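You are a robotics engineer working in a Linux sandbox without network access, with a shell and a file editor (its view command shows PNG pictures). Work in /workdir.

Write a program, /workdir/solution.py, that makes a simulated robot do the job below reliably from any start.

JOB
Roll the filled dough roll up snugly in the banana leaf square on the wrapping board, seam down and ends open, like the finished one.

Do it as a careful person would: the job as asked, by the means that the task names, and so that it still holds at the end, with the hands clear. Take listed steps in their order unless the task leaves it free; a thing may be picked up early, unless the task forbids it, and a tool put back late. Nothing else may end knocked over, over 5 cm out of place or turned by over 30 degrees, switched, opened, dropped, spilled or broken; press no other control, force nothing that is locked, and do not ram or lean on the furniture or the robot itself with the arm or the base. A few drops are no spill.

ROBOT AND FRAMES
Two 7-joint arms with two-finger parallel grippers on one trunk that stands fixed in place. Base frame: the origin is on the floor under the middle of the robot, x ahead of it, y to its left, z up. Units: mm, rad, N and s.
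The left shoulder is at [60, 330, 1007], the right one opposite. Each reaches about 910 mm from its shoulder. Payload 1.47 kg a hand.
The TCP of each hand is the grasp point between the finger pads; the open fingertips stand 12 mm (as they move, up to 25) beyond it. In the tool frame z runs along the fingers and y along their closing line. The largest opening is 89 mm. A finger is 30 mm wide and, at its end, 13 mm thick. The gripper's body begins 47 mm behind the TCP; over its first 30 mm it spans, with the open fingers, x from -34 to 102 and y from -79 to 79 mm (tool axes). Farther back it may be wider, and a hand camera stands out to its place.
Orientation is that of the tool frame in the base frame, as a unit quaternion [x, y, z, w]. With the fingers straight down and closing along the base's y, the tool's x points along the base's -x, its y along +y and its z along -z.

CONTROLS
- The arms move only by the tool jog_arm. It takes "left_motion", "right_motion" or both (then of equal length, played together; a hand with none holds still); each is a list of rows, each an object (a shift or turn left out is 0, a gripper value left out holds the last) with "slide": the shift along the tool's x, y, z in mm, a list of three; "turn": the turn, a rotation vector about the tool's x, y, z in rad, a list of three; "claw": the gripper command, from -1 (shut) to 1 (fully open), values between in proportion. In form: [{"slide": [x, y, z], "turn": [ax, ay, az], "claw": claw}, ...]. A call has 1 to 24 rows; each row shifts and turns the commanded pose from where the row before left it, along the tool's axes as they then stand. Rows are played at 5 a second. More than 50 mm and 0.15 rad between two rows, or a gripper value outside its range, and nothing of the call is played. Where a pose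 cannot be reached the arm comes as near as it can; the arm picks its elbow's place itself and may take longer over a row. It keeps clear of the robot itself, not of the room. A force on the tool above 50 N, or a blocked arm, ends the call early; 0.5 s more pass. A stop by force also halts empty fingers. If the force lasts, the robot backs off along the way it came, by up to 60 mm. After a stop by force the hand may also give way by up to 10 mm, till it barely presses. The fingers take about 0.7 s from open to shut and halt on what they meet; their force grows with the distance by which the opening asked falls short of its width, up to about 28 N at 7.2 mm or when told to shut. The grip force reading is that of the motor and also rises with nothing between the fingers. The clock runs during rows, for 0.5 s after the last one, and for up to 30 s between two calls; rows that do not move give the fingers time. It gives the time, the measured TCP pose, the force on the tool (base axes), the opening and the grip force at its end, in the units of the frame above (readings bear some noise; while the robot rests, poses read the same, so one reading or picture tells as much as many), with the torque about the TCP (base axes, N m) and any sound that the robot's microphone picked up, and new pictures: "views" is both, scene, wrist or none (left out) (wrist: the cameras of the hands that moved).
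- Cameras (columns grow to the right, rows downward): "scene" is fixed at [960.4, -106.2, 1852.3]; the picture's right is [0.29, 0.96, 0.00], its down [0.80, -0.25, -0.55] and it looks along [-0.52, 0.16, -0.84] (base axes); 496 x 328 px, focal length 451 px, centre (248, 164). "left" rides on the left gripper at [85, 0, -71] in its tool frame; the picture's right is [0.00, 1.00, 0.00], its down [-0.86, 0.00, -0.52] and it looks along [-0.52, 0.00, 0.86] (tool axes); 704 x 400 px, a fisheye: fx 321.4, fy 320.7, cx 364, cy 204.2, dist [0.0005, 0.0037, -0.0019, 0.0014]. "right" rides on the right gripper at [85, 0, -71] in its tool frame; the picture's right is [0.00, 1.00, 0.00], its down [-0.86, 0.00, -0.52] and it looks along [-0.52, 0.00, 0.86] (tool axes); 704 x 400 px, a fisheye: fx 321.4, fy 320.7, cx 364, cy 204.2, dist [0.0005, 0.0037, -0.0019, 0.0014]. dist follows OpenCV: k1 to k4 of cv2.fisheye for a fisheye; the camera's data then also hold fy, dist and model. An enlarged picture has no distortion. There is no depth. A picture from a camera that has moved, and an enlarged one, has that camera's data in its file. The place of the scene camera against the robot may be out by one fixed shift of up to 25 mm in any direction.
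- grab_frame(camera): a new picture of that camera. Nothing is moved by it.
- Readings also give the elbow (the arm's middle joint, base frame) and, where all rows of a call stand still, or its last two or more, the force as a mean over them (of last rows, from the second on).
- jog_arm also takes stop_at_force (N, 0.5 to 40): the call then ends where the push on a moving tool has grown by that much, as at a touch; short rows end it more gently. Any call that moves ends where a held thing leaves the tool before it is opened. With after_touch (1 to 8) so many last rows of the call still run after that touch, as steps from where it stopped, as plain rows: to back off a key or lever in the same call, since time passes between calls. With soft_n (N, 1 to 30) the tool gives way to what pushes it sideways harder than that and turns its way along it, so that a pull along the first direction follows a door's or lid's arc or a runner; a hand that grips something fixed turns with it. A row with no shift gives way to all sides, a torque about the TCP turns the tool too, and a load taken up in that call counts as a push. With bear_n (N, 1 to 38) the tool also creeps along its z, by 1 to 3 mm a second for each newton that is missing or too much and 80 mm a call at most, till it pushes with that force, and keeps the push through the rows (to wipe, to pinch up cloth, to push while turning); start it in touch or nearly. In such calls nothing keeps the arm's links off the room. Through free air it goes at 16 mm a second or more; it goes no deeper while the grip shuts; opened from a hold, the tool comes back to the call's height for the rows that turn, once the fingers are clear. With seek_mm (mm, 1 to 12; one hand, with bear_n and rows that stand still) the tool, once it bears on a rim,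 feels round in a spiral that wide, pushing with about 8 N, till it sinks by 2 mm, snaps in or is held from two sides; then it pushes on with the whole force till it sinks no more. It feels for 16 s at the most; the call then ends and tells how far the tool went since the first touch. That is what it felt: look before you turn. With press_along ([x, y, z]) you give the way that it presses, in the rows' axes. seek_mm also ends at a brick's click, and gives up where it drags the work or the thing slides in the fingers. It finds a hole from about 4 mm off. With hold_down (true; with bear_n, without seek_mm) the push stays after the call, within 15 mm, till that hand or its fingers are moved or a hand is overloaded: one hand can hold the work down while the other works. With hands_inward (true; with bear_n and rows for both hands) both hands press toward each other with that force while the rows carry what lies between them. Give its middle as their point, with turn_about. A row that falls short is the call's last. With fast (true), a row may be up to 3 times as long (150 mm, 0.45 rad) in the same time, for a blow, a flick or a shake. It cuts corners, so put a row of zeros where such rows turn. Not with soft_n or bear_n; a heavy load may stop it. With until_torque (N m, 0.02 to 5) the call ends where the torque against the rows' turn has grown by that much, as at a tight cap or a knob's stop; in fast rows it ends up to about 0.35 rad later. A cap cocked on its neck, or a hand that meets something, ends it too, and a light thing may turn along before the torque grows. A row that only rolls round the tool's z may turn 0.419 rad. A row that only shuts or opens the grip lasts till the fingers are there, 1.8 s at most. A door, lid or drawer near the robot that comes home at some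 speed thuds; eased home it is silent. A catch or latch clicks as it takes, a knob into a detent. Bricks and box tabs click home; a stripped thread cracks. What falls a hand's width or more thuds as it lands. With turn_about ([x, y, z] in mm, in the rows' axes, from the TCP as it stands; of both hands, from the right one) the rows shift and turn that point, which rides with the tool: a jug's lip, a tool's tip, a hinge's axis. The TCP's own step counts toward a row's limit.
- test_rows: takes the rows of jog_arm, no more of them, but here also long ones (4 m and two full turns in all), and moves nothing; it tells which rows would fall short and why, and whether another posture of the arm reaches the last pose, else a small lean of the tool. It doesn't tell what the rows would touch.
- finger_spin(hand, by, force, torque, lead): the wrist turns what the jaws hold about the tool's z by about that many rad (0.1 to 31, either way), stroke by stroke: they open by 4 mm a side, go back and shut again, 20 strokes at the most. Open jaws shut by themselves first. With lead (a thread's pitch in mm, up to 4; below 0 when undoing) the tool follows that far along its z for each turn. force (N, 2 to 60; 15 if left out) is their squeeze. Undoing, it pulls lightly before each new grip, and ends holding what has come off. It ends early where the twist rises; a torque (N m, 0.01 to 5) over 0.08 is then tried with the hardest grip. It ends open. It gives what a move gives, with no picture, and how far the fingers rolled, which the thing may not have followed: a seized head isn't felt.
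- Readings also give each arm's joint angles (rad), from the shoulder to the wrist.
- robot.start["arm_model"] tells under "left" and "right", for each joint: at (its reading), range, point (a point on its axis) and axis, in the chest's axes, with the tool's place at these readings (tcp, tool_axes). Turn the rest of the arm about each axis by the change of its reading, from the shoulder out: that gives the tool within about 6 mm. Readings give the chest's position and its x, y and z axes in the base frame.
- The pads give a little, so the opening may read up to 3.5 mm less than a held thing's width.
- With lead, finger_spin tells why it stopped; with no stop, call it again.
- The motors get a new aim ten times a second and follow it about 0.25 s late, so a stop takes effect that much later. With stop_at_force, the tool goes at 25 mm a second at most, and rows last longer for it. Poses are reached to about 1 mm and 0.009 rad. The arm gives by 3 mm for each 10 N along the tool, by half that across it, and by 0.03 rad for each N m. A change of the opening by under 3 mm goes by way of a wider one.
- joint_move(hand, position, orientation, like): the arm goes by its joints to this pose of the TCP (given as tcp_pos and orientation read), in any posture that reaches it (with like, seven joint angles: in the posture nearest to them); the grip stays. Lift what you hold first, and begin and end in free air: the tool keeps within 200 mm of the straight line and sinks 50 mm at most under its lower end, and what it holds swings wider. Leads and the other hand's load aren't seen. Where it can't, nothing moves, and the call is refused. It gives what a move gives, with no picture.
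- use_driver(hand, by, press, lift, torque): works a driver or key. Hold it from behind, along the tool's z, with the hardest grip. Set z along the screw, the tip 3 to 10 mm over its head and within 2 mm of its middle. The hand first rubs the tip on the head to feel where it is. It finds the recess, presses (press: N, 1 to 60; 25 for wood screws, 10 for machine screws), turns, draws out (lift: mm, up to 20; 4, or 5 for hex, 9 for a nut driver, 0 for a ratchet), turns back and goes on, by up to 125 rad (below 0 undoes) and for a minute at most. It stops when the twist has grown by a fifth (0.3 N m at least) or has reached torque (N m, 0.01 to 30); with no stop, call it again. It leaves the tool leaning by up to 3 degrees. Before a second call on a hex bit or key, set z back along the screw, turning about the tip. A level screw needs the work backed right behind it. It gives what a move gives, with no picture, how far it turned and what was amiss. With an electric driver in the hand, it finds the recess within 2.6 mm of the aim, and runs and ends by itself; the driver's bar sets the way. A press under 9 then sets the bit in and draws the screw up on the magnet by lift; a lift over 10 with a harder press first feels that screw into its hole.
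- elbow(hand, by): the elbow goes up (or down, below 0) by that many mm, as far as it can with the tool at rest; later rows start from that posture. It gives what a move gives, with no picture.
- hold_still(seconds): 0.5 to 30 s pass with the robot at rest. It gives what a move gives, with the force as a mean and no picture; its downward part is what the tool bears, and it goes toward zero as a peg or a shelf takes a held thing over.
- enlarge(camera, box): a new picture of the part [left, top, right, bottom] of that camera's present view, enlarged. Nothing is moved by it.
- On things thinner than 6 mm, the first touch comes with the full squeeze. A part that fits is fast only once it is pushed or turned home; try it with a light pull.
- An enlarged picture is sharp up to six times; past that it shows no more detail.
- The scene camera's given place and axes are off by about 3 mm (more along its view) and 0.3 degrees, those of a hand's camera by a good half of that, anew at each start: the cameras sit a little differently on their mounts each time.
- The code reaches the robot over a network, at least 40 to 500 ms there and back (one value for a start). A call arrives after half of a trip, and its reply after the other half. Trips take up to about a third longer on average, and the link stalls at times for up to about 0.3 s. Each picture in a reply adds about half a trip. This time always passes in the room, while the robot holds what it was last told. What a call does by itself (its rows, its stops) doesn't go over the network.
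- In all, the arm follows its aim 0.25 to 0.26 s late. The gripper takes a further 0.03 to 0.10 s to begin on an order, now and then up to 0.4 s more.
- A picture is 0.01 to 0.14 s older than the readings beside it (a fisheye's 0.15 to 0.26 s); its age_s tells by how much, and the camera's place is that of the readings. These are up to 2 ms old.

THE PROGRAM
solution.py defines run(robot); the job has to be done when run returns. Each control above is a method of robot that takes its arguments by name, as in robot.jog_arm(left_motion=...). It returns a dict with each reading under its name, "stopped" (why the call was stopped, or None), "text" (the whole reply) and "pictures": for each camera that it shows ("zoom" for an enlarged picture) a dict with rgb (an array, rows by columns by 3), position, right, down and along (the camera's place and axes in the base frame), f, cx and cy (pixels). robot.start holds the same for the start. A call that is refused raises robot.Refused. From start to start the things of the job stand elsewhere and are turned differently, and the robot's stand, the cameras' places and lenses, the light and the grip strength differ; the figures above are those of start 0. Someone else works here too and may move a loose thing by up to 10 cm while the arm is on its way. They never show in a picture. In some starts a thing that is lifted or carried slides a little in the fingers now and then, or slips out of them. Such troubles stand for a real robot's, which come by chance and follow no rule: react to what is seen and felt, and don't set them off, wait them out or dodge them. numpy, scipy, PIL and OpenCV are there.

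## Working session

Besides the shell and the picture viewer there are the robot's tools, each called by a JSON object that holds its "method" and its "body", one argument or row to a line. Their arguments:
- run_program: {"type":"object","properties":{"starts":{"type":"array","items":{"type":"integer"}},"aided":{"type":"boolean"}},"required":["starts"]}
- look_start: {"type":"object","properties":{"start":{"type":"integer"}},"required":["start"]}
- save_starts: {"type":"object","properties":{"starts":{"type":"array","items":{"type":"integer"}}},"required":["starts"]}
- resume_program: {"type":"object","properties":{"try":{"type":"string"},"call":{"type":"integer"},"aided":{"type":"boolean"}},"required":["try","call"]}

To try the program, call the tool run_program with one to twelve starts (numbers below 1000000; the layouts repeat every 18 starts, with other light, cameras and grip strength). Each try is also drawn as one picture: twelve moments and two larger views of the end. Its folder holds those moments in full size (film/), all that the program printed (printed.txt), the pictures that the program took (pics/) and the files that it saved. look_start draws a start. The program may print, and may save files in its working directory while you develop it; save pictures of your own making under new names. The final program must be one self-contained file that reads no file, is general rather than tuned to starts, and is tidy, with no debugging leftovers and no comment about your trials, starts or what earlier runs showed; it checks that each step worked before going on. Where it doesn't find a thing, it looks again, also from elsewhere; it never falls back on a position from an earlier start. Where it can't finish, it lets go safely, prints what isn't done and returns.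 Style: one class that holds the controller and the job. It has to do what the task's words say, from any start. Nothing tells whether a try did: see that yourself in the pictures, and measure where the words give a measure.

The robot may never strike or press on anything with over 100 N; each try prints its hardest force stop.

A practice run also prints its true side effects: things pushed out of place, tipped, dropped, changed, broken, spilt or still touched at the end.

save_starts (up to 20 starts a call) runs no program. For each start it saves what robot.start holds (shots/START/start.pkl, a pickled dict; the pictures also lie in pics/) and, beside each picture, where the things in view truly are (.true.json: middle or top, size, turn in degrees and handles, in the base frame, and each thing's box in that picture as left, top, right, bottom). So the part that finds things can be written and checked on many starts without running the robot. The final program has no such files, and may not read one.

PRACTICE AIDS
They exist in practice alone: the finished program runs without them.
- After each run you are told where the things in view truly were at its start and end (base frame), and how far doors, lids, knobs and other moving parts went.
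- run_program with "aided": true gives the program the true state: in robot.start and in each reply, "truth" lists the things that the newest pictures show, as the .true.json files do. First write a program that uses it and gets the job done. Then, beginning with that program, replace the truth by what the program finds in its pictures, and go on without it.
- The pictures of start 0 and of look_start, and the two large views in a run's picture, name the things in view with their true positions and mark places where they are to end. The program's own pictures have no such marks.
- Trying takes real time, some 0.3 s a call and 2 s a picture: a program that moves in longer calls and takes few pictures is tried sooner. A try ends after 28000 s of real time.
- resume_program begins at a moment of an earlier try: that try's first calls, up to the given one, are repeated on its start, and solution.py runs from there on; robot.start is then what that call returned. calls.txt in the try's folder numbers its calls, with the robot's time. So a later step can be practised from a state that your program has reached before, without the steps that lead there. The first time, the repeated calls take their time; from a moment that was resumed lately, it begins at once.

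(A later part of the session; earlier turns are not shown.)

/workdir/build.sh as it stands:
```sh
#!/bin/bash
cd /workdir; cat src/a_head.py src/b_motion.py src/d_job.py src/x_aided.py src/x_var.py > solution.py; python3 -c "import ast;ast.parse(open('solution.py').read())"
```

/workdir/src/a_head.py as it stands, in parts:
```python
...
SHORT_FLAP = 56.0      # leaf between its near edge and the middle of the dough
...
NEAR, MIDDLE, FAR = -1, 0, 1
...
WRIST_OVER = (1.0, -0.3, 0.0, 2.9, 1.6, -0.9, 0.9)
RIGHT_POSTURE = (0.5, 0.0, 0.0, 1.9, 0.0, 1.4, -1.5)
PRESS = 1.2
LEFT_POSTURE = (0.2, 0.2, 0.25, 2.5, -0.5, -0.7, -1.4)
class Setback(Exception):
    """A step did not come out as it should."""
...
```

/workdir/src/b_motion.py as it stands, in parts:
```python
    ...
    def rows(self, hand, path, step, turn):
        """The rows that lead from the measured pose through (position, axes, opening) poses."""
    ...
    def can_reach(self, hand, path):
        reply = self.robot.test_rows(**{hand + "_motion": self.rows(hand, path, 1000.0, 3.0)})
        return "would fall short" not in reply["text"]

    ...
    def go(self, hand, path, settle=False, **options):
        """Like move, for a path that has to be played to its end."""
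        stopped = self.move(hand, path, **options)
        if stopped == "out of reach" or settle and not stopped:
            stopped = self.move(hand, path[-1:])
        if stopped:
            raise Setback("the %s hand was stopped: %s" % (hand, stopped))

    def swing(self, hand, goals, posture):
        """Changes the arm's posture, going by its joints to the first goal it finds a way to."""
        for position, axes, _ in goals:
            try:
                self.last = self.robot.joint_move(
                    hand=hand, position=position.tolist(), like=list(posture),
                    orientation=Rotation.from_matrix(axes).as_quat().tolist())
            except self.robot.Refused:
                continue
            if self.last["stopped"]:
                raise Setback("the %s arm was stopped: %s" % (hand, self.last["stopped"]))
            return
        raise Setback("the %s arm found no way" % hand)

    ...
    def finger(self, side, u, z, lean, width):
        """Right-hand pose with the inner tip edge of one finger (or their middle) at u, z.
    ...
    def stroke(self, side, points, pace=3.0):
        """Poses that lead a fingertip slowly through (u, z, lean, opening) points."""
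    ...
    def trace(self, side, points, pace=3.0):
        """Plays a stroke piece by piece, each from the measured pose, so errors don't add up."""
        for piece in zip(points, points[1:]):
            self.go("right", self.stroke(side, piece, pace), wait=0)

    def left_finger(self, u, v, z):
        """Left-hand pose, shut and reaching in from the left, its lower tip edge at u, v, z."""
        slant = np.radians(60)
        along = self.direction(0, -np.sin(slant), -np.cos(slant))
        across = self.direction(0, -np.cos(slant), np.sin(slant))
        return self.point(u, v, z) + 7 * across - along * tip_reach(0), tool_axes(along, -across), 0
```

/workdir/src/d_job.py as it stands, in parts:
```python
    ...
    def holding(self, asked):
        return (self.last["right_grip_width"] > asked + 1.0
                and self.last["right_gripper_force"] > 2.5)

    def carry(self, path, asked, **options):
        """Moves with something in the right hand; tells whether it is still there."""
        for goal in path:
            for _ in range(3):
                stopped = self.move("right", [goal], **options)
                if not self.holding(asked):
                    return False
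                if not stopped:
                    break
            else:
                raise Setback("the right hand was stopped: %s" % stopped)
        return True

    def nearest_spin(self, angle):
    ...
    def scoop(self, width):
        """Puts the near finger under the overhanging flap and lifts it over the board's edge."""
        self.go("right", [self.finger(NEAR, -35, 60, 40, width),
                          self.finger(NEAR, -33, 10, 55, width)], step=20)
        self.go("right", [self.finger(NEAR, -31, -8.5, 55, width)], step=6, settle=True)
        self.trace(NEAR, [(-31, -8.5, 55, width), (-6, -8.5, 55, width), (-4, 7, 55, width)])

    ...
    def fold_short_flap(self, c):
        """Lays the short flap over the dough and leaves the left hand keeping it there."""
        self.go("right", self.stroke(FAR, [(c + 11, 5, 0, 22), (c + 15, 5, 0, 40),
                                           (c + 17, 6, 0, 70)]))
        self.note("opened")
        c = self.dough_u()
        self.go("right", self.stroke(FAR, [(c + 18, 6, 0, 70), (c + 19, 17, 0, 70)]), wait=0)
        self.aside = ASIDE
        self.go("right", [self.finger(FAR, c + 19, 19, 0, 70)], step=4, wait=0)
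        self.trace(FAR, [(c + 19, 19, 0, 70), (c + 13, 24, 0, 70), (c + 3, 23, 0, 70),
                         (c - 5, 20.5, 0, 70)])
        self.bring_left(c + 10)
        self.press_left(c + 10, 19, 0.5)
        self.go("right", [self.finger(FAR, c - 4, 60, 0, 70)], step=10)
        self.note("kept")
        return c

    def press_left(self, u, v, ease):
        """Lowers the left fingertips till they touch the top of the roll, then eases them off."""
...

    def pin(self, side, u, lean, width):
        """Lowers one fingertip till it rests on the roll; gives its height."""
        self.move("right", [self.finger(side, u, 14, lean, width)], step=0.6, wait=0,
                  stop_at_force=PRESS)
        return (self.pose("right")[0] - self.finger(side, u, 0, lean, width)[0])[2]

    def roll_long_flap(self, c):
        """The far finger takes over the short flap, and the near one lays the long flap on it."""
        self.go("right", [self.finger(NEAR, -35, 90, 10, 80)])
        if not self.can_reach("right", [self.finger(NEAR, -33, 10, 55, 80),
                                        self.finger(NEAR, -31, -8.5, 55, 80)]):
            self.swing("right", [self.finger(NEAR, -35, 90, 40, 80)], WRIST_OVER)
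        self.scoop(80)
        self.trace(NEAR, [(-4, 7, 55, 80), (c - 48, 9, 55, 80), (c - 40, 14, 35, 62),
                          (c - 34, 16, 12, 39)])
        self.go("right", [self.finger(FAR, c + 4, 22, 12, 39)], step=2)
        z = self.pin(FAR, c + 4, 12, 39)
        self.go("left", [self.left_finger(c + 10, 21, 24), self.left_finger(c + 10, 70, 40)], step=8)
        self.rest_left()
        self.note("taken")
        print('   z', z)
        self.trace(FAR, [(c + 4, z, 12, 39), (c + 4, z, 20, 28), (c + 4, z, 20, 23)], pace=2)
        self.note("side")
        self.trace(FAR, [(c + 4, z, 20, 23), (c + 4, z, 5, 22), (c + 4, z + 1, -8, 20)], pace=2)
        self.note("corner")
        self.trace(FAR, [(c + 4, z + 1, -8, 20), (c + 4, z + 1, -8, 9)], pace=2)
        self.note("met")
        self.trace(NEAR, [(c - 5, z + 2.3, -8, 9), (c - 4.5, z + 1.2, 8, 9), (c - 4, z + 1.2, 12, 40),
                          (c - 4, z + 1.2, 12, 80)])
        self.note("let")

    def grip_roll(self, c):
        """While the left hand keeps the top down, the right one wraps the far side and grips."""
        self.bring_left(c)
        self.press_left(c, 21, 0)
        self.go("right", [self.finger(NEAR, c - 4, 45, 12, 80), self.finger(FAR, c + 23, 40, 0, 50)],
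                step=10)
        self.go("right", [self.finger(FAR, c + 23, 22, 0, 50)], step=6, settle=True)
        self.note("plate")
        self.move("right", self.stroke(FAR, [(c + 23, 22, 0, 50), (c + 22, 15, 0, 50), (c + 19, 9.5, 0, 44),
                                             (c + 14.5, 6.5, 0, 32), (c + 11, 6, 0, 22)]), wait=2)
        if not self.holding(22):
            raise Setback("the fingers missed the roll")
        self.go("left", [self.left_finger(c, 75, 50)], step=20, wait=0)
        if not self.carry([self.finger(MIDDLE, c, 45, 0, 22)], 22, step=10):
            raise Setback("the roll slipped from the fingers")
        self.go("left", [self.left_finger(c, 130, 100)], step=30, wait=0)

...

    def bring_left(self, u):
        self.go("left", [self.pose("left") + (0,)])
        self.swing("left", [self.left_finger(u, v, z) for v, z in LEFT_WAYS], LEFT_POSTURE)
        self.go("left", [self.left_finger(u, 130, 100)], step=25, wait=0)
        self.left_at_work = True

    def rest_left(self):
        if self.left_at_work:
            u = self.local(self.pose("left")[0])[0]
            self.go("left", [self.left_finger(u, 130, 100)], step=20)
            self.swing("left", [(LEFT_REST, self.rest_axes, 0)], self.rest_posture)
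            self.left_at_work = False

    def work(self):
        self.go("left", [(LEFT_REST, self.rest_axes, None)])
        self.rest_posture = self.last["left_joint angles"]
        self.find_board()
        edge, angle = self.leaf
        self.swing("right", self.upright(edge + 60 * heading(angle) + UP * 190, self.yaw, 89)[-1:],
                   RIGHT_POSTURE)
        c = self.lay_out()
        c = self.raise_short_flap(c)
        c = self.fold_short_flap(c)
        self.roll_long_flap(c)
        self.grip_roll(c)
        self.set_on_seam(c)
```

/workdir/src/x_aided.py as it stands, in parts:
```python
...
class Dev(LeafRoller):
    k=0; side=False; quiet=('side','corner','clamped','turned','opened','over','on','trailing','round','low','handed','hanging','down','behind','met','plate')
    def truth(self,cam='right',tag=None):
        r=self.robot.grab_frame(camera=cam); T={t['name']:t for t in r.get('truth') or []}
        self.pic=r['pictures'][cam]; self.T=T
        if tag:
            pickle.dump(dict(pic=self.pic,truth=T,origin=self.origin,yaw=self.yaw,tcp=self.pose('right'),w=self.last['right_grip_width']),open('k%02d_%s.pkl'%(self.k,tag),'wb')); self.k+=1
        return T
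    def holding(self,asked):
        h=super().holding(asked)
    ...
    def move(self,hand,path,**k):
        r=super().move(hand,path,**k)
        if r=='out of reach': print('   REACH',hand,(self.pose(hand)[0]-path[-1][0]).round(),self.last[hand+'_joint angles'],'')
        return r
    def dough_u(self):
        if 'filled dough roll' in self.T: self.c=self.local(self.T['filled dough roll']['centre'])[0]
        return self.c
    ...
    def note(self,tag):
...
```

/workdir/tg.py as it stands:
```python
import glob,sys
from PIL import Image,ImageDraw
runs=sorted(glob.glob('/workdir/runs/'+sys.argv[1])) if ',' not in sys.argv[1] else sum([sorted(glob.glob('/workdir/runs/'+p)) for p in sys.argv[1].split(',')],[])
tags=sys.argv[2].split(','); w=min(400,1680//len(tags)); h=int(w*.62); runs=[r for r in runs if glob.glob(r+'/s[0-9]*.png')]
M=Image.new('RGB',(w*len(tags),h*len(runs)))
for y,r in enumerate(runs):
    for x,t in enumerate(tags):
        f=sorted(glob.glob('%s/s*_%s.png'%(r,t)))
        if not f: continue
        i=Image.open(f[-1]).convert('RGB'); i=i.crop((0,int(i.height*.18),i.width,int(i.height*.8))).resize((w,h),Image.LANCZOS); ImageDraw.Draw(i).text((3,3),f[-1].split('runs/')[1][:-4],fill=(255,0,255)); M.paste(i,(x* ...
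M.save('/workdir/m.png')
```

```bash
cd /workdir; which gcc g++ cc clang; python3 -c "import numba" ; python3 -c "import mujoco"; nproc; cat > bl.py <<'E'
import glob,pickle,sys,numpy as np
for r in sorted(sum([glob.glob('runs/'+p) for p in sys.argv[1].split(',')],[])):
    s=r[5:]+': '
    fs=sorted(glob.glob(r+'/k*.pkl')); last=[f for f in fs if 'survey' in f]
    for f in last[-1:]+[f for f in fs if any(t in f for t in ('clamped','turned','opened','kept'))]:
        d=pickle.load(open(f,'rb')); T=d['truth']
        if 'banana leaf square' not in T or 'filled dough roll' not in T: s+=' ?'; continue
        e=np.array([np.cos(d['yaw']),np.sin(d['yaw']),0]); u=np.sort(np.array(T['banana leaf square']['corners'])@e); c=np.array(T['filled dough roll']['centre'])@e
        B=(u[2:].mean()-c) if ('survey' in f or 'clamped' in f) else c-u[:2].mean()
        s+=' %s A=%.1f'%(f.split('_')[-1][:-4],150-B)
    print(s)
E
python3 bl.py '047*,048*,050*,051*'
```

```text
2
047_start0:  survey A=54.9 clamped A=56.7 turned A=57.7 opened A=58.1 kept A=66.2
047_start1:  survey A=56.1 clamped A=58.9 turned A=57.2 opened A=58.1 kept A=58.1
047_start10:  survey A=58.2 clamped A=57.8 turned A=57.7 opened A=58.2 kept A=58.2
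047_start12:  survey A=55.3 clamped A=55.9 turned A=58.0 opened A=57.6 kept A=57.6
047_start3:  survey A=54.9 clamped A=57.7 turned A=61.0 opened A=60.0 kept A=59.6
047_start6:  survey A=55.5 clamped A=55.9 turned A=55.9 opened A=57.3 kept A=57.3
047_start7:  survey A=146.2
048_start0:  survey A=54.2 clamped A=57.0 turned A=56.7 opened A=56.7 kept A=56.7
048_start1:  survey A=52.9 clamped A=51.6 turned A=55.2 opened A=53.7 kept A=54.4
048_start10:  survey A=52.0 clamped A=52.1 turned A=54.7 opened A=54.2 kept A=54.2
048_start12:  survey A=59.4 clamped A=59.9 turned A=59.9 opened A=61.3 kept A=64.2
048_start17:  survey A=53.8 clamped A=53.8 turned A=58.8 opened A=59.5 kept A=60.2
048_start3:  survey A=55.3 clamped A=57.4 turned A=56.0 opened A=53.1 kept A=53.1
048_start6:  survey A=58.4 clamped A=58.3 turned A=60.3 opened A=61.0 kept A=62.4
048_start7:  survey A=59.2 clamped A=60.8 turned A=60.4 opened A=59.7 kept A=60.4
050_start1:  survey A=53.6 clamped A=53.1 turned A=56.3 opened A=58.8 kept A=59.1
050_start10:  survey A=54.5 clamped A=53.6 turned A=54.7 opened A=54.2 kept A=55.8
050_start12:  survey A=58.3 clamped A=58.8 turned A=59.9 opened A=60.6 kept A=61.4
050_start3:  survey A=58.4 clamped A=57.7 turned A=58.7 opened A=58.7 kept A=59.1
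050_start7:  survey A=58.3 clamped A=57.9 turned A=57.8 opened A=57.0 kept A=56.6
050_start8:  survey A=59.5 clamped A=59.2 turned A=58.8 opened A=59.8 kept A=60.1
051_start1:  survey A=54.4 clamped A=56.7 turned A=56.6 opened A=57.7 kept A=57.6
051_start10:  survey A=54.0 clamped A=55.0 turned A=56.4 opened A=58.2 kept A=59.5
051_start12:  survey A=58.3 clamped A=58.3 turned A=57.6 opened A=58.0 kept A=57.5
051_start3:  survey A=54.9 clamped A=58.8 turned A=60.3 opened A=59.6 kept A=60.7
051_start7:  survey A=54.8 clamped A=57.6 turned A=58.1 opened A=58.4 kept A=57.7
051_start8:  survey A=57.3 clamped A=58.2 turned A=59.1 opened A=59.8 kept A=59.8which: no gcc in (/usr/local/sbin:/usr/local/bin:/usr/sbin:/usr/bin:/sbin:/bin)
which: no g++ in (/usr/local/sbin:/usr/local/bin:/usr/sbin:/usr/bin:/sbin:/bin)
which: no cc in (/usr/local/sbin:/usr/local/bin:/usr/sbin:/usr/bin:/sbin:/bin)
which: no clang in (/usr/local/sbin:/usr/local/bin:/usr/sbin:/usr/bin:/sbin:/bin)
Traceback (most recent call last):
  File "<string>", line 1, in <module>
    import numba
ModuleNotFoundError: No module named 'numba'
```

```bash
cd /tmp; python3 -c "import mujoco; print(mujoco.__version__)"; python3 -c "import matplotlib; print(matplotlib.__version__)"; python3 -c "import cv2,scipy,numpy; print(cv2.__version__,scipy.__version__,numpy.__version__)"; free -g | head -2
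```

```text
3.10.0
4.12.0 1.16.1 2.3.5
               total        used        free      shared  buff/cache   available
Mem:               3           0           3           0           0           3Traceback (most recent call last):
  File "<string>", line 1, in <module>
    import matplotlib; print(matplotlib.__version__)
    ^^^^^^^^^^^^^^^^^
ModuleNotFoundError: No module named 'matplotlib'
```

```bash
cd /workdir; python3 - <<'E'
s=open('src/d_job.py').read()
a=s.index('    def pin('); b=s.index('    def grip_roll')
new='''    def roll_long_flap(self, c):
        """Rolls the long flap over the short one, while the left hand gives way to it."""
        self.aside = 0.0
        self.go("right", [self.finger(NEAR, -35, 90, 10, 80)])
        if not self.can_reach("right", [self.finger(NEAR, -33, 10, 55, 80),
                                        self.finger(NEAR, -31, -8.5, 55, 80)]):
            self.swing("right", [self.finger(NEAR, -35, 90, 40, 80)], WRIST_OVER)
        self.scoop(80)
        k = (LOOP - 42) / 6
        self.trace(NEAR, [(-4, 7, 55, 80), (c - LOOP, 9, 55, 80), (c - 33 - 5 * k, 19, 45, 80),
                          (c - 23 - 3 * k, 25.5 + 1.5 * k, 30, 80), (c - 15 - k, 25 + k, 20, 80),
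                          (c - 10, 21.5, 20, 80)])
        self.note("over")
        self.go("left", [self.left_finger(c + 12, 40, 19.5)], step=5, wait=0)
        self.trace(NEAR, [(c - 10, 21.5, 20, 80), (c - 4, 20.5, 15, 80)])
        self.note("on")
        self.go("left", [self.left_finger(c + 16, 62, 24), self.left_finger(c + 25, 95, 50)],
                step=8)
        self.rest_left()
        self.note("let")
        self.trace(NEAR, [(c - 4, 20.5, 15, 80), (c + 4, 20.5, 10, 80)], pace=2)
        self.note("wiped")

'''
s=s[:a]+new+s[b:]
s=s.replace("self.press_left(c + 10, 19, 0.5)","self.press_left(c + 10, 19, 1.0)")
s=s.replace('''        self.press_left(c, 21, 0)
        self.go("right", [self.finger(NEAR, c - 4, 45, 12, 80), self.finger(FAR, c + 23, 40, 0, 50)],
                step=10)''','''        self.press_left(c, 27, 0)
        self.go("right", [self.finger(NEAR, c + 4, 45, 10, 80), self.finger(FAR, c + 23, 40, 0, 50)],
                step=10)''')
s=s.replace('''        self.roll_long_flap(c)
''','''        self.roll_long_flap(c)
        c = self.dough_u()
''')
open('src/d_job.py','w').write(s)
E
sed -i 's/^PRESS = 1.2/PRESS = 1.2\nLOOP = 44/' src/a_head.py
cat > src/x_var.py <<'E'
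VARIANTS={s:dict(SHORT_FLAP=a,LOOP=l) for s,(a,l) in {1:(49,42),3:(51,42),12:(53,42),10:(49,47),7:(51,47),8:(53,47),6:(51,38),17:(51,44)}.items()}
E
./build.sh; grep -n "press_left" src/d_job.py
```

```text
142:        self.press_left(c + 10, 19, 1.0)
147:    def press_left(self, u, v, ease):
182:        self.press_left(c, 27, 0)
```

{"method": "run_program", "body": {
  "starts": [1,3,12,10,7,8,6,17],
  "aided": true
}}

```text
start 1: the program ran to its end; ended at 241 s after 137 calls; force stops 0; side effects: none; picture: runs/052_start1/film.png
truly, at the start (base frame, mm): banana leaf square middle [646.0, 17.0, 818.0]; filled dough roll middle [462.0, 147.0, 813.0], turned 34.0 degrees; blue saucer middle [463.0, 186.0, 808.0], turned 139.0 degrees; wrapping board middle [648.0, 19.0, 809.0], turned -41.0 degrees; starch tub lid middle [728.0, 233.0, 897.0], turned 135.0 degrees; steel mixing bowl middle [651.0, 438.0, 845.0], turned 135.0 degrees; starch tub middle [728.0, 233.0, 850.0], turned 135.0 degrees; finished leaf roll middle [817.0, -166.0, 815.0], turned -53.0 degrees; white saucer middle [817.0, -166.0, 808.0], turned 135.0 degrees
truly, at the end (base frame, mm): banana leaf square middle [636.0, -7.0, 833.0]; filled dough roll middle [644.0, 10.0, 827.0], turned -41.0 degrees; wrapping board middle [648.0, 19.0, 809.0], turned -41.0 degrees; blue saucer middle [465.0, 183.0, 808.0], turned 139.0 degrees; starch tub lid middle [728.0, 233.0, 897.0], turned 135.0 degrees; starch tub middle [728.0, 233.0, 850.0], turned 135.0 degrees; finished leaf roll middle [817.0, -166.0, 815.0], turned -53.0 degrees; white saucer middle [817.0, -166.0, 808.0], turned 135.0 degrees; steel mixing bowl middle [651.0, 438.0, 845.0], turned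 135.0 degrees; bean tub lid middle [824.0, 350.0, 897.0], turned 135.0 degrees; bean tub middle [824.0, 350.0, 850.0], turned 135.0 degrees
variant {'SHORT_FLAP': 49, 'LOOP': 42}
   REACH right [  2.  -9. -16.] [0.963, 0.623, -0.133, 1.459, 0.066, 1.093, 0.244] 
   hold? False 22 21.5 0.0 None t 23.2
The dough is not in the hand; looking for it again.
survey leaf [16.8  0.2  0. ] -0.2 dough [64.5  0.   9. ] -1
survey leaf [-20.8  -0.4   0. ] 0.1 dough [26.9 -0.9  9. ] 0
   left z 17.9 [0.1, 0.5, 0.1]
kept     t142 (-21 -63 -2) (93 -61 8) (-23 52 -2) (97 54 9) top 30 | D [80.7 -0.9  9. ] y1 t6 | tip [ 7.4 -7.8 59.8] w 69.4 Fz 0.1 -0.4
let      t178 (62 -62 9) (136 -62 3) (60 53 9) (137 53 5) top 21 | D [81.4 -0.3  9. ] y1 t5 | tip [76.9 -1.  20.6] w 79.8 Fz 0.2 0.4
wiped    t181 (62 -62 9) (137 -62 3) (60 53 9) (137 53 4) top 20 | D [81.4 -0.3  9. ] y1 t5 | tip [84.9  0.4 20.6] w 79.8 Fz 1.0 -0.2
   left z 16.3 [-0.3, 0.3, 0.7]
end      t239 (26 -66 0) (105 -62 12) (23 49 0) (102 52 7) top 28 | D [85.6 -2.   9. ] y0 t0 | tip [60.1 -0.6 70.3] w 45.5 Fz 0.4 -0.5

start 3: the program ran to its end; ended at 199 s after 124 calls; force stops 0; side effects: none; picture: runs/052_start3/film.png
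truly, at the start (base frame, mm): banana leaf square middle [662.0, -61.0, 818.0]; filled dough roll middle [514.0, 119.0, 813.0], turned 112.0 degrees; blue saucer middle [489.0, 130.0, 808.0], turned 115.0 degrees; wrapping board middle [664.0, -59.0, 809.0], turned -44.0 degrees; starch tub lid middle [728.0, 163.0, 897.0], turned 135.0 degrees
truly, at the end (base frame, mm): banana leaf square middle [651.0, -69.0, 828.0]; filled dough roll middle [652.0, -70.0, 827.0], turned -35.0 degrees; wrapping board middle [664.0, -59.0, 809.0], turned -44.0 degrees; blue saucer middle [489.0, 130.0, 808.0], turned 115.0 degrees; starch tub lid middle [728.0, 163.0, 897.0], turned 135.0 degrees; starch tub middle [728.0, 163.0, 850.0], turned 135.0 degrees; finished leaf roll middle [817.0, -237.0, 815.0], turned -53.0 degrees; white saucer middle [817.0, -237.0, 808.0], turned 135.0 degrees; steel mixing bowl middle [651.0, 368.0, 845.0], turned 135.0 degrees; bean tub lid middle [824.0, 279.0, 897.0], turned 135.0 degrees; bean tub middle [824.0, 279.0, 850.0], turned 135.0 degrees
variant {'SHORT_FLAP': 51, 'LOOP': 42}
survey leaf [16.6 -1.1  0. ] 0.2 dough [69.5  0.4  9. ] 0
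survey leaf [-21.2   0.3   0. ] -0.3 dough [31.4  1.1  9. ] 0
   left z 18.4 [0.0, -0.2, -0.3]
kept     t108 (-20 -51 -1) (90 -58 11) (-13 64 0) (97 55 5) top 30 | D [79.5  0.6  9. ] y0 t2 | tip [ 5.2 -7.  59. ] w 69.6 Fz 0.8 -0.3
let      t141 (65 -58 7) (130 -53 4) (61 57 5) (125 61 0) top 25 | D [80.2 -0.1  9. ] y2 t2 | tip [76.6  0.6 20.4] w 79.7 Fz 0.8 0.6
wiped    t143 (66 -57 8) (132 -51 2) (61 57 4) (124 63 0) top 23 | D [80.2 -0.1  9. ] y2 t2 | tip [82.5 -1.1 20.5] w 79.7 Fz 0.8 0.1
   left z 16.9 [0.9, 0.2, 1.1]
end      t198 (71 -60 8) (102 -57 11) (43 51 9) (83 64 8) top 33 | D [78.8 -0.1  9. ] y9 t1 | tip [58.4 -0.1 69. ] w 46.5 Fz -0.8 -0.5

start 12: the program ran to its end; ended at 207 s after 125 calls; force stops 0; side effects: none; picture: runs/052_start12/film.png
truly, at the start (base frame, mm): banana leaf square middle [590.0, -64.0, 818.0]; filled dough roll middle [419.0, 151.0, 813.0], turned -136.0 degrees; steel mixing bowl middle [580.0, 368.0, 845.0], turned 135.0 degrees; starch tub lid middle [658.0, 163.0, 897.0], turned 135.0 degrees; starch tub middle [658.0, 163.0, 850.0], turned 135.0 degrees; blue saucer middle [388.0, 143.0, 808.0], turned 127.0 degrees; bean tub lid middle [753.0, 279.0, 897.0], turned 135.0 degrees; bean tub middle [753.0, 279.0, 850.0], turned 135.0 degrees; soup spoon middle [725.0, 456.0, 809.0], turned 139.0 degrees; wrapping board middle [592.0, -61.0, 809.0], turned -43.0 degrees
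truly, at the end (base frame, mm): banana leaf square middle [565.0, -89.0, 829.0]; filled dough roll middle [579.0, -74.0, 827.0], turned 137.0 degrees; wrapping board middle [592.0, -61.0, 809.0], turned -43.0 degrees; blue saucer middle [388.0, 143.0, 808.0], turned 127.0 degrees; starch tub lid middle [658.0, 163.0, 897.0], turned 135.0 degrees; finished leaf roll middle [746.0, -237.0, 815.0], turned -53.0 degrees; starch tub middle [658.0, 163.0, 850.0], turned 135.0 degrees; white saucer middle [746.0, -237.0, 808.0], turned 135.0 degrees; steel mixing bowl middle [580.0, 368.0, 845.0], turned 135.0 degrees; bean tub lid middle [753.0, 279.0, 897.0], turned 135.0 degrees; bean tub middle [753.0, 279.0, 850.0], turned 135.0 degrees
variant {'SHORT_FLAP': 53, 'LOOP': 42}
survey leaf [17.  -0.5  0. ] -0.2 dough [69.5 -0.5  9. ] 0
survey leaf [-20.7   1.6   0. ] -0.6 dough [32.1  1.5  9. ] 0
   left z 18.0 [0.3, -0.7, 0.3]
kept     t113 (-24 -59 -2) (90 -61 11) (-23 56 -2) (92 53 11) top 24 | D [75.2 -0.8  9. ] y1 t5 | tip [ 0.7 -7.8 60.8] w 70.3 Fz -0.5 -0.1
let      t146 (60 -61 5) (130 -59 20) (58 54 11) (128 55 27) top 27 | D [75.2 -0.8  9. ] y2 t4 | tip [71.  -0.4 21.2] w 80.6 Fz 0.6 0.3
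wiped    t149 (60 -61 7) (135 -58 14) (59 54 11) (131 57 23) top 23 | D [75.9 -1.5  9. ] y2 t4 | tip [79.  -0.3 19.8] w 80.6 Fz 0.0 -0.6
   left z 16.2 [-0.2, 0.3, 1.3]
end      t206 (-4 -54 -2) (91 -59 17) (9 60 0) (94 55 14) top 25 | D [76.6 -0.8  9. ] y0 t16 | tip [54.9 -0.2 70.6] w 46.6 Fz 0.1 -0.5

start 10: the program ran to its end; ended at 191 s after 125 calls; force stops 0; side effects: none; picture: runs/052_start10/film.png
truly, at the start (base frame, mm): banana leaf square middle [435.0, -150.0, 818.0]; filled dough roll middle [384.0, 150.0, 813.0], turned 57.0 degrees; wrapping board middle [438.0, -150.0, 809.0], turned -106.0 degrees; blue saucer middle [406.0, 137.0, 808.0], turned 89.0 degrees; finished leaf roll middle [410.0, -395.0, 815.0], turned -98.0 degrees; starch tub lid middle [630.0, -50.0, 897.0], turned 90.0 degrees; white saucer middle [410.0, -395.0, 808.0], turned 90.0 degrees; starch tub middle [630.0, -50.0, 850.0], turned 90.0 degrees
truly, at the end (base frame, mm): banana leaf square middle [416.0, -148.0, 826.0]; filled dough roll middle [428.0, -149.0, 826.0], turned -107.0 degrees; wrapping board middle [438.0, -150.0, 809.0], turned -106.0 degrees; blue saucer middle [406.0, 137.0, 808.0], turned 89.0 degrees; starch tub lid middle [630.0, -50.0, 897.0], turned 90.0 degrees; starch tub middle [630.0, -50.0, 850.0], turned 90.0 degrees; finished leaf roll middle [410.0, -395.0, 815.0], turned -98.0 degrees; white saucer middle [410.0, -395.0, 808.0], turned 90.0 degrees; bean tub lid middle [780.0, -35.0, 897.0], turned 90.0 degrees; bean tub middle [780.0, -35.0, 850.0], turned 90.0 degrees
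variant {'SHORT_FLAP': 49, 'LOOP': 47}
survey leaf [15.9  0.2  0. ] -1.0 dough [64.6  0.7  9. ] 1
survey leaf [-19.5  -0.7   0. ] 0.4 dough [29.2  0.9  9. ] 2
   left z 18.1 [1.0, 0.8, -0.2]
kept     t103 (-20 -59 -1) (94 -59 9) (-19 57 -1) (99 55 5) top 29 | D [82.4 -0.4  9. ] y-1 t2 | tip [ 9.2 -8.5 60.1] w 70.0 Fz -0.2 -0.7
let      t137 (66 -59 10) (140 -57 6) (64 56 7) (138 58 11) top 22 | D [83.6 -1.   9. ] y0 t1 | tip [78.1  1.  21.7] w 80.0 Fz 1.3 -0.3
wiped    t139 (66 -59 10) (142 -58 0) (65 56 8) (141 57 5) top 18 | D [83.6 -1.   9. ] y0 t1 | tip [87.9  0.2 18.9] w 80.0 Fz 0.0 0.1
   left z 16.1 [-0.5, 0.1, -0.1]
end      t190 (31 -65 1) (121 -57 0) (38 49 8) (110 57 7) top 19 | D [85.1 -2.7  8. ] y-1 t7 | tip [62.7 -0.5 67.9] w 45.7 Fz -0.2 0.3

start 7: the program ran to its end; ended at 198 s after 137 calls; force stops 0; side effects: none; picture: runs/052_start7/film.png
truly, at the start (base frame, mm): banana leaf square middle [615.0, -92.0, 818.0]; filled dough roll middle [498.0, 108.0, 813.0], turned 114.0 degrees; blue saucer middle [455.0, 86.0, 808.0], turned 137.0 degrees; starch tub lid middle [693.0, 127.0, 897.0], turned 135.0 degrees; steel mixing bowl middle [615.0, 332.0, 845.0], turned 135.0 degrees; wrapping board middle [617.0, -90.0, 809.0], turned -42.0 degrees; starch tub middle [693.0, 127.0, 850.0], turned 135.0 degrees; bean tub lid middle [788.0, 244.0, 897.0], turned 135.0 degrees; bean tub middle [788.0, 244.0, 850.0], turned 135.0 degrees
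truly, at the end (base frame, mm): banana leaf square middle [611.0, -103.0, 828.0]; filled dough roll middle [609.0, -102.0, 827.0], turned -43.0 degrees; wrapping board middle [617.0, -90.0, 809.0], turned -42.0 degrees; blue saucer middle [449.0, 83.0, 808.0], turned 138.0 degrees; starch tub lid middle [693.0, 127.0, 897.0], turned 135.0 degrees; starch tub middle [693.0, 127.0, 850.0], turned 135.0 degrees; finished leaf roll middle [781.0, -272.0, 815.0], turned -53.0 degrees; white saucer middle [781.0, -272.0, 808.0], turned 135.0 degrees; steel mixing bowl middle [615.0, 332.0, 845.0], turned 135.0 degrees; bean tub lid middle [788.0, 244.0, 897.0], turned 135.0 degrees; bean tub middle [788.0, 244.0, 850.0], turned 135.0 degrees
variant {'SHORT_FLAP': 51, 'LOOP': 47}
   hold? False 22 21.5 0.1 stopped in row 11 (right hand): the held thing left the tool; the commanded pose is now the measured one t 21.2
The dough is not in the hand; looking for it again.
survey leaf [17.5  0.9  0. ] -0.8 dough [98.3 62.1  9. ] -6
survey leaf [15.9  0.2  0. ] 0.1 dough [68.9  2.1  9. ] 0
survey leaf [-20.8  -2.1   0. ] 0.2 dough [32.  -0.2  9. ] 0
   left z 17.9 [-0.3, 0.7, 1.1]
kept     t114 (-19 -60 -1) (90 -61 10) (-18 54 -1) (94 53 3) top 33 | D [78.6 -2.4  9. ] y-1 t5 | tip [ 5.6 -7.7 61.1] w 69.6 Fz -0.3 0.8
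let      t144 (62 -62 6) (121 -63 3) (57 52 8) (122 52 0) top 23 | D [79.3 -1.8  9. ] y1 t4 | tip [75.3  0.5 22. ] w 79.7 Fz -0.5 -0.3
wiped    t147 (63 -62 9) (130 -61 0) (59 52 11) (128 54 0) top 20 | D [79.3 -1.8  9. ] y1 t3 | tip [83.1 -0.4 19.5] w 79.7 Fz 1.1 0.2
   left z 17.1 [-0.4, 0.8, 0.7]
end      t197 (66 -61 13) (98 -62 7) (59 52 10) (95 54 14) top 25 | D [80.7 -1.8  9. ] y-1 t5 | tip [56.7  1.1 70.9] w 46.3 Fz 1.1 -0.5

start 8: the program ran to its end; ended at 261 s after 143 calls; force stops 0; side effects: none; picture: runs/052_start8/film.png
truly, at the start (base frame, mm): banana leaf square middle [445.0, -141.0, 818.0]; filled dough roll middle [481.0, 163.0, 813.0], turned -176.0 degrees; wrapping board middle [448.0, -142.0, 809.0], turned -94.0 degrees; blue saucer middle [494.0, 120.0, 808.0], turned 111.0 degrees; finished leaf roll middle [410.0, -395.0, 815.0], turned -98.0 degrees; white saucer middle [410.0, -395.0, 808.0], turned 90.0 degrees; starch tub lid middle [630.0, -50.0, 897.0], turned 90.0 degrees; starch tub middle [630.0, -50.0, 850.0], turned 90.0 degrees
truly, at the end (base frame, mm): banana leaf square middle [428.0, -136.0, 828.0]; filled dough roll middle [427.0, -134.0, 827.0], turned 86.0 degrees; wrapping board middle [448.0, -142.0, 809.0], turned -94.0 degrees; blue saucer middle [495.0, 113.0, 808.0], turned 111.0 degrees; starch tub lid middle [636.0, -53.0, 897.0], turned 87.0 degrees; starch tub middle [636.0, -53.0, 850.0], turned 87.0 degrees; finished leaf roll middle [410.0, -395.0, 815.0], turned -98.0 degrees; white saucer middle [410.0, -395.0, 808.0], turned 90.0 degrees; steel mixing bowl middle [720.0, 150.0, 845.0], turned 90.0 degrees; bean tub lid middle [780.0, -35.0, 897.0], turned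 90.0 degrees; bean tub middle [780.0, -35.0, 850.0], turned 90.0 degrees
variant {'SHORT_FLAP': 53, 'LOOP': 47}
survey leaf [57.6  9.9  0. ] -7.2 dough [66.9  0.   9. ] 1
survey leaf [56.8  8.9  0. ] -6.4 dough [108.8   3.    9. ] -7
survey leaf [-20.7   7.4   0. ] 0.9 dough [32.3  7.6  9. ] 0
   left z 18.4 [0.4, 0.0, 0.5]
kept     t154 (-26 -60 -3) (84 -61 6) (-25 54 -3) (86 54 5) top 31 | D [71.4 -0.3  9. ] y1 t1 | tip [-3.8 -7.9 60.5] w 70.1 Fz 1.2 0.3
let      t195 (55 -61 11) (119 -59 3) (51 53 5) (117 55 0) top 24 | D [71.4 -0.3  9. ] y2 t2 | tip [68.1 -0.  20.7] w 79.9 Fz -0.7 0.4
wiped    t199 (57 -61 12) (123 -58 0) (51 53 7) (119 57 0) top 22 | D [71.4 -0.3  9. ] y2 t2 | tip [75.4  0.5 20.6] w 79.9 Fz -0.2 -0.7
   left z 17.4 [0.2, 0.6, 0.8]
end      t259 (60 -60 16) (88 -61 12) (54 54 10) (90 55 5) top 25 | D [73.5 -1.1  9. ] y0 t4 | tip [50.5 -0.1 69.7] w 46.5 Fz -0.2 -0.3

start 6: the program ran to its end; ended at 199 s after 125 calls; force stops 0; side effects: none; picture: runs/052_start6/film.png
truly, at the start (base frame, mm): banana leaf square middle [628.0, -74.0, 818.0]; filled dough roll middle [356.0, 176.0, 808.0], turned -162.0 degrees; blue saucer middle [435.0, 74.0, 808.0], turned 135.0 degrees; wrapping board middle [630.0, -72.0, 809.0], turned -47.0 degrees; starch tub lid middle [693.0, 127.0, 897.0], turned 135.0 degrees; steel mixing bowl middle [615.0, 332.0, 845.0], turned 135.0 degrees; starch tub middle [693.0, 127.0, 850.0], turned 135.0 degrees; finished leaf roll middle [781.0, -272.0, 815.0], turned -53.0 degrees; white saucer middle [781.0, -272.0, 808.0], turned 135.0 degrees
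truly, at the end (base frame, mm): banana leaf square middle [621.0, -83.0, 828.0]; filled dough roll middle [619.0, -83.0, 827.0], turned 132.0 degrees; blue saucer middle [435.0, 74.0, 808.0], turned 135.0 degrees; wrapping board middle [630.0, -72.0, 809.0], turned -47.0 degrees; starch tub lid middle [693.0, 127.0, 897.0], turned 135.0 degrees; starch tub middle [693.0, 127.0, 850.0], turned 135.0 degrees; finished leaf roll middle [781.0, -272.0, 815.0], turned -53.0 degrees; white saucer middle [781.0, -272.0, 808.0], turned 135.0 degrees; steel mixing bowl middle [615.0, 332.0, 845.0], turned 135.0 degrees; bean tub lid middle [788.0, 244.0, 897.0], turned 135.0 degrees; bean tub middle [788.0, 244.0, 850.0], turned 135.0 degrees
variant {'SHORT_FLAP': 51, 'LOOP': 38}
survey leaf [16.   0.8  0. ] -1.1 dough [68.1  0.5  9. ] 1
survey leaf [-20.5  -0.5   0. ] -0.0 dough [31.3 -0.8  9. ] 2
   left z 18.5 [-0.6, 0.0, -0.1]
kept     t112 (-20 -56 -1) (92 -59 10) (-17 58 0) (92 55 6) top 29 | D [78.7  0.9  9. ] y1 t2 | tip [ 4.5 -8.1 59.7] w 69.8 Fz 0.3 -0.3
let      t143 (65 -59 8) (129 -55 1) (59 56 6) (124 60 0) top 24 | D [78.7  0.9  9. ] y2 t3 | tip [74.8 -0.1 20.5] w 79.6 Fz 0.3 0.0
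wiped    t146 (67 -59 9) (136 -52 0) (59 56 7) (125 63 0) top 22 | D [78.7  0.9  9. ] y2 t3 | tip [83.4 -0.3 21.3] w 79.6 Fz -0.3 -0.1
   left z 18.0 [0.1, -0.4, 0.6]
end      t198 (65 -60 14) (96 -61 13) (59 55 8) (97 58 7) top 27 | D [79.5  0.3  9. ] y-1 t6 | tip [56.  -0.2 70.5] w 46.4 Fz -0.5 0.0

start 17: the program ran to its end; ended at 199 s after 139 calls; force stops 0; side effects: none; picture: runs/052_start17/film.png
truly, at the start (base frame, mm): banana leaf square middle [532.0, -34.0, 818.0]; filled dough roll middle [369.0, 200.0, 813.0], turned -43.0 degrees; wrapping board middle [534.0, -32.0, 809.0], turned -45.0 degrees; blue saucer middle [369.0, 200.0, 808.0], turned 137.0 degrees; finished leaf roll middle [710.0, -202.0, 815.0], turned -53.0 degrees; white saucer middle [711.0, -202.0, 808.0], turned 135.0 degrees; starch tub lid middle [622.0, 198.0, 897.0], turned 135.0 degrees; starch tub middle [622.0, 198.0, 850.0], turned 135.0 degrees; steel mixing bowl middle [544.0, 403.0, 845.0], turned 135.0 degrees
truly, at the end (base frame, mm): banana leaf square middle [523.0, -38.0, 829.0]; filled dough roll middle [522.0, -38.0, 827.0], turned 134.0 degrees; wrapping board middle [534.0, -32.0, 809.0], turned -45.0 degrees; blue saucer middle [369.0, 199.0, 808.0], turned 138.0 degrees; starch tub lid middle [622.0, 198.0, 897.0], turned 135.0 degrees; starch tub middle [622.0, 198.0, 850.0], turned 135.0 degrees; finished leaf roll middle [710.0, -202.0, 815.0], turned -53.0 degrees; white saucer middle [711.0, -202.0, 808.0], turned 135.0 degrees; steel mixing bowl middle [544.0, 403.0, 845.0], turned 135.0 degrees; bean tub lid middle [718.0, 315.0, 897.0], turned 135.0 degrees; bean tub middle [718.0, 315.0, 850.0], turned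 135.0 degrees
variant {'SHORT_FLAP': 51, 'LOOP': 44}
   hold? False 22 22.2 0.0 stopped in row 4 (right hand): the held thing left the tool; the commanded pose is now the measured one t 22.3
The dough is not in the hand; looking for it again.
survey leaf [17.2  1.8  0. ] -0.3 dough [69.5  2.8  9. ] 3
survey leaf [17.7  2.1  0. ] -0.4 dough [68.8  2.1  9. ] 0
survey leaf [-20.5   2.1   0. ] 0.4 dough [30.7  3.5  9. ] 1
   left z 18.3 [-0.3, 0.3, 0.1]
kept     t114 (-19 -55 -1) (92 -59 5) (-16 59 0) (95 56 5) top 28 | D [78.7  0.   9. ] y0 t2 | tip [ 4.5 -8.5 60.5] w 70.0 Fz -0.3 0.1
let      t145 (62 -58 10) (128 -56 0) (60 57 5) (124 59 0) top 21 | D [80.2  0.   9. ] y1 t3 | tip [75.7 -0.6 20.2] w 80.0 Fz 0.4 1.1
wiped    t147 (63 -58 12) (129 -56 0) (60 57 7) (125 59 0) top 22 | D [80.2  0.   9. ] y1 t3 | tip [84.6 -0.4 21.3] w 80.0 Fz 0.1 0.0
   left z 17.3 [-0.6, 0.8, 1.0]
end      t198 (65 -56 15) (96 -58 10) (62 57 8) (99 57 8) top 27 | D [82.3  0.7  9. ] y-1 t2 | tip [58.5  0.  70.4] w 46.1 Fz -0.2 -0.1
```

```bash
cd /workdir; cp src/d_job.py xp/d_job_052.py; python3 bl.py '052*' | sed 's/clamped.*opened/opened/'; python3 tg.py '052*' let,wiped,end; python3 - <<'E'
import glob,pickle
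from PIL import Image,ImageDraw
M=Image.open('m.png'); runs=sorted(glob.glob('runs/052*'))
w=M.width//3; h=M.height//len(runs); s=0.62
M=M.resize((int(M.width*s),int(M.height*s))); w=M.width//3; h=M.height//len(runs)
N=Image.new('RGB',(w*6,M.height)); N.paste(M,(0,0))
for y,r in enumerate(runs):
    for x,t in enumerate(['kept','over','plate']):
        f=glob.glob(r+'/k*_%s.pkl'%t)
        if f:
            i=Image.fromarray(pickle.load(open(f[-1],'rb'))['pic']['rgb']).crop((130,60,600,350)).resize((w,h)); N.paste(i,((3+x)*w,y*h))
N.save('m.png')
E
```

```text
052_start1:  survey A=47.9 opened A=46.2 kept A=46.9
052_start10:  survey A=48.4 opened A=47.8 kept A=47.7
052_start12:  survey A=52.8 opened A=51.6 kept A=51.6
052_start17:  survey A=51.4 opened A=53.1 kept A=53.8
052_start3:  survey A=52.4 opened A=53.6 kept A=53.6
052_start6:  survey A=52.0 opened A=52.3 kept A=53.1
052_start7:  survey A=52.7 opened A=52.2 kept A=53.0
052_start8:  survey A=52.9 opened A=53.0 kept A=53.5
```

View /workdir/m.png

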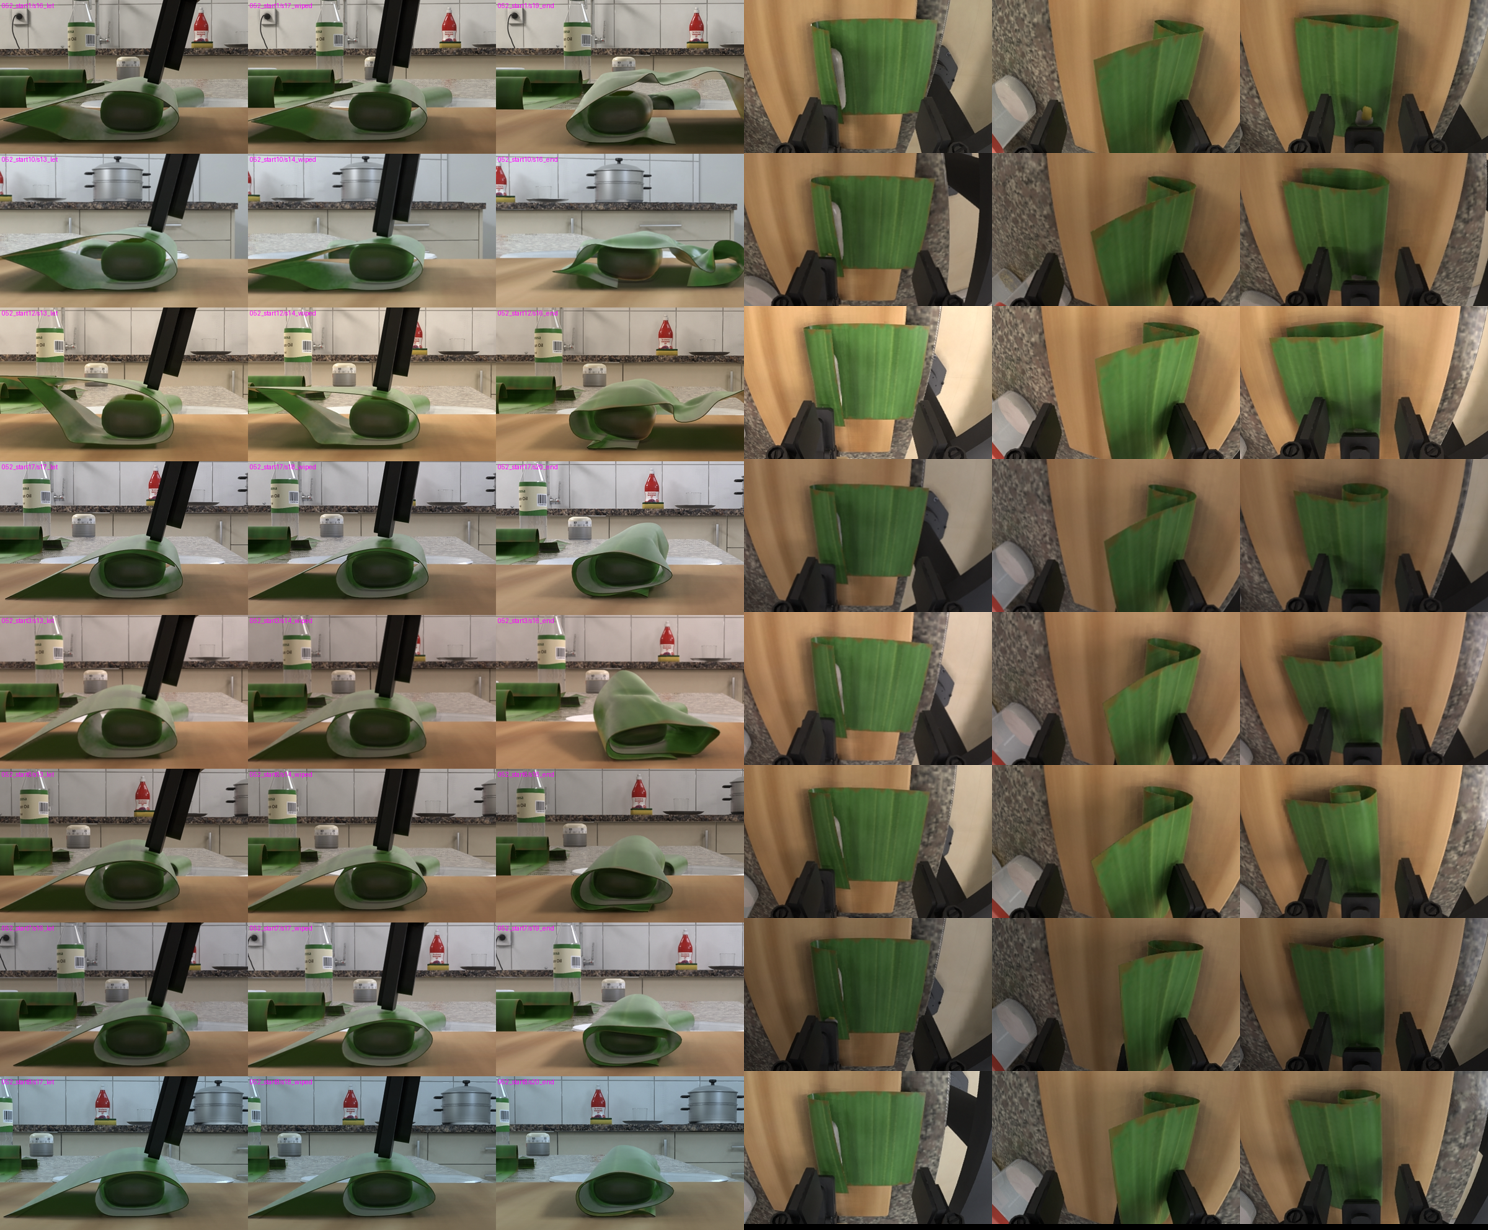

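```bash
cd /workdir; python3 - <<'E'
s=open('src/d_job.py').read()
a=s.index('        self.note("over")'); b=s.index('    def bring_left')
new='''        self.note("over")
        passes = np.linspace((c - 10, 21.5, 20, c + 10, 22), (c + 3, 20, 15, c + 21, 44), 7)[1:]
        self.together([self.left_finger(u, v, 19.5) for *_, u, v in passes],
                      [self.finger(NEAR, u, z, lean, 80) for u, z, lean, *_ in passes])
        self.go("left", [self.left_finger(c + 23, 64, 24), self.left_finger(c + 25, 95, 50)],
                step=12)
        self.note("let")

    def grip_roll(self, c):
        """While the left hand keeps the top down, the right one wraps the far side and grips."""
        self.go("left", [self.left_finger(c, 80, 60)], step=20, wait=0)
        self.press_left(c, 27, 0)
        self.go("right", [self.finger(NEAR, c + 3, 45, 10, 80), self.finger(FAR, c + 23, 40, 0, 50)],
                step=10)
        self.go("right", [self.finger(FAR, c + 23, 22, 0, 50)], step=6, settle=True)
        self.note("plate")
        self.move("right", self.stroke(FAR, [(c + 23, 22, 0, 50), (c + 22, 15, 0, 50), (c + 19, 9.5, 0, 44),
                                             (c + 14.5, 6.5, 0, 32), (c + 11, 6, 0, 22)]), wait=1)
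        if not self.holding(22):
            raise Setback("the fingers missed the roll")
        self.t0 = self.last["clock"]
        self.go("left", [self.left_finger(c, 30, 24), self.left_finger(c, 130, 100)], step=45, wait=0)

    def set_on_seam(self, c):
        """The board's edge sweeps the free end under the roll, which is then set down on it."""
        def to(*places, step):
            path = [self.finger(MIDDLE, u, z, 0, 22) for u, z in places]
            if not self.carry(path, 22, step=step, wait=0):
                raise Setback("the roll slipped from the fingers")
        to((c, 45), (-50, 45), (-48, 24), step=25)
        to((-28, 13), (-12, 10), step=6)
        to((15, 9), (50, 8), (53, 6), step=9)
        self.go("right", [self.finger(MIDDLE, 53, 6, 0, 30), self.finger(MIDDLE, 53, 6, 0, 46)],
                wait=2)
        print('   gripped for', self.last["clock"] - self.t0)
        self.go("right", [self.finger(MIDDLE, 53, 70, 0, 46)], step=12)
        self.rest_left()
        self.note("set")
        return self.dough_u()

    def press_flat(self, c):
        """Smooths down the hump that the grip has left in the top of the roll."""
        self.go("right", [self.finger(MIDDLE, c, 45, 0, 6)], step=10, settle=True)
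        self.move("right", [self.finger(MIDDLE, c, 17, 0, 6)], step=1.5, wait=0, stop_at_force=1.5)
        self.note("pressed")
        self.last = self.robot.hold_still(seconds=HOLD)
        self.go("right", [self.finger(MIDDLE, c, 70, 0, 6), self.finger(MIDDLE, c, 70, 0, 60)], step=8)
        self.note("end")
        self.last = self.robot.hold_still(seconds=20)
        self.note("later")

'''
s=s[:a]+new+s[b:]
s=s.replace("        self.set_on_seam(c)\n","        self.press_flat(self.set_on_seam(c))\n")
s=s.replace('''        for goal in path:
            for _ in range(3):
                stopped = self.move("right", [goal], **options)
                if not self.holding(asked):
                    return False
                if not stopped:
                    break
            else:
                raise Setback("the right hand was stopped: %s" % stopped)
        return True
''','''        for _ in range(4):
            stopped = self.move("right", path, **options)
            if not self.holding(asked):
                return False
            if not stopped:
                return True
            path = path[max(0, self.reached):] or path[-1:]
        raise Setback("the right hand was stopped: %s" % stopped)
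''') if False else s
open('src/d_job.py','w').write(s)
s=open('src/b_motion.py').read()
s=s.replace('''    def swing(self''','''    def together(self, left, right):
        """Moves both hands at once through equally many poses that lie close together."""
        self.last = self.robot.jog_arm(left_motion=self.rows("left", left, 40.0, 0.14),
                                       right_motion=self.rows("right", right, 40.0, 0.14))
        if self.last["stopped"]:
            raise Setback("the hands were stopped: %s" % self.last["stopped"])

    def swing(self''')
open('src/b_motion.py','w').write(s)
E
sed -i 's/^PRESS = 1.2/HOLD = 15/' src/a_head.py
sed -i "s/quiet=('side',/quiet=('pressed','end','side',/" src/x_aided.py
cat > src/x_var.py <<'E'
VARIANTS={s:dict(SHORT_FLAP=a,LOOP=l,HOLD=h) for s,(a,l,h) in {1:(54,43,15),3:(52,42,15),12:(54,43,25),10:(51,42,25),7:(56,44,15),8:(55,43,25),6:(53,41,15),17:(54,43,25)}.items()}
E
./build.sh
```

```text
(no output)
```

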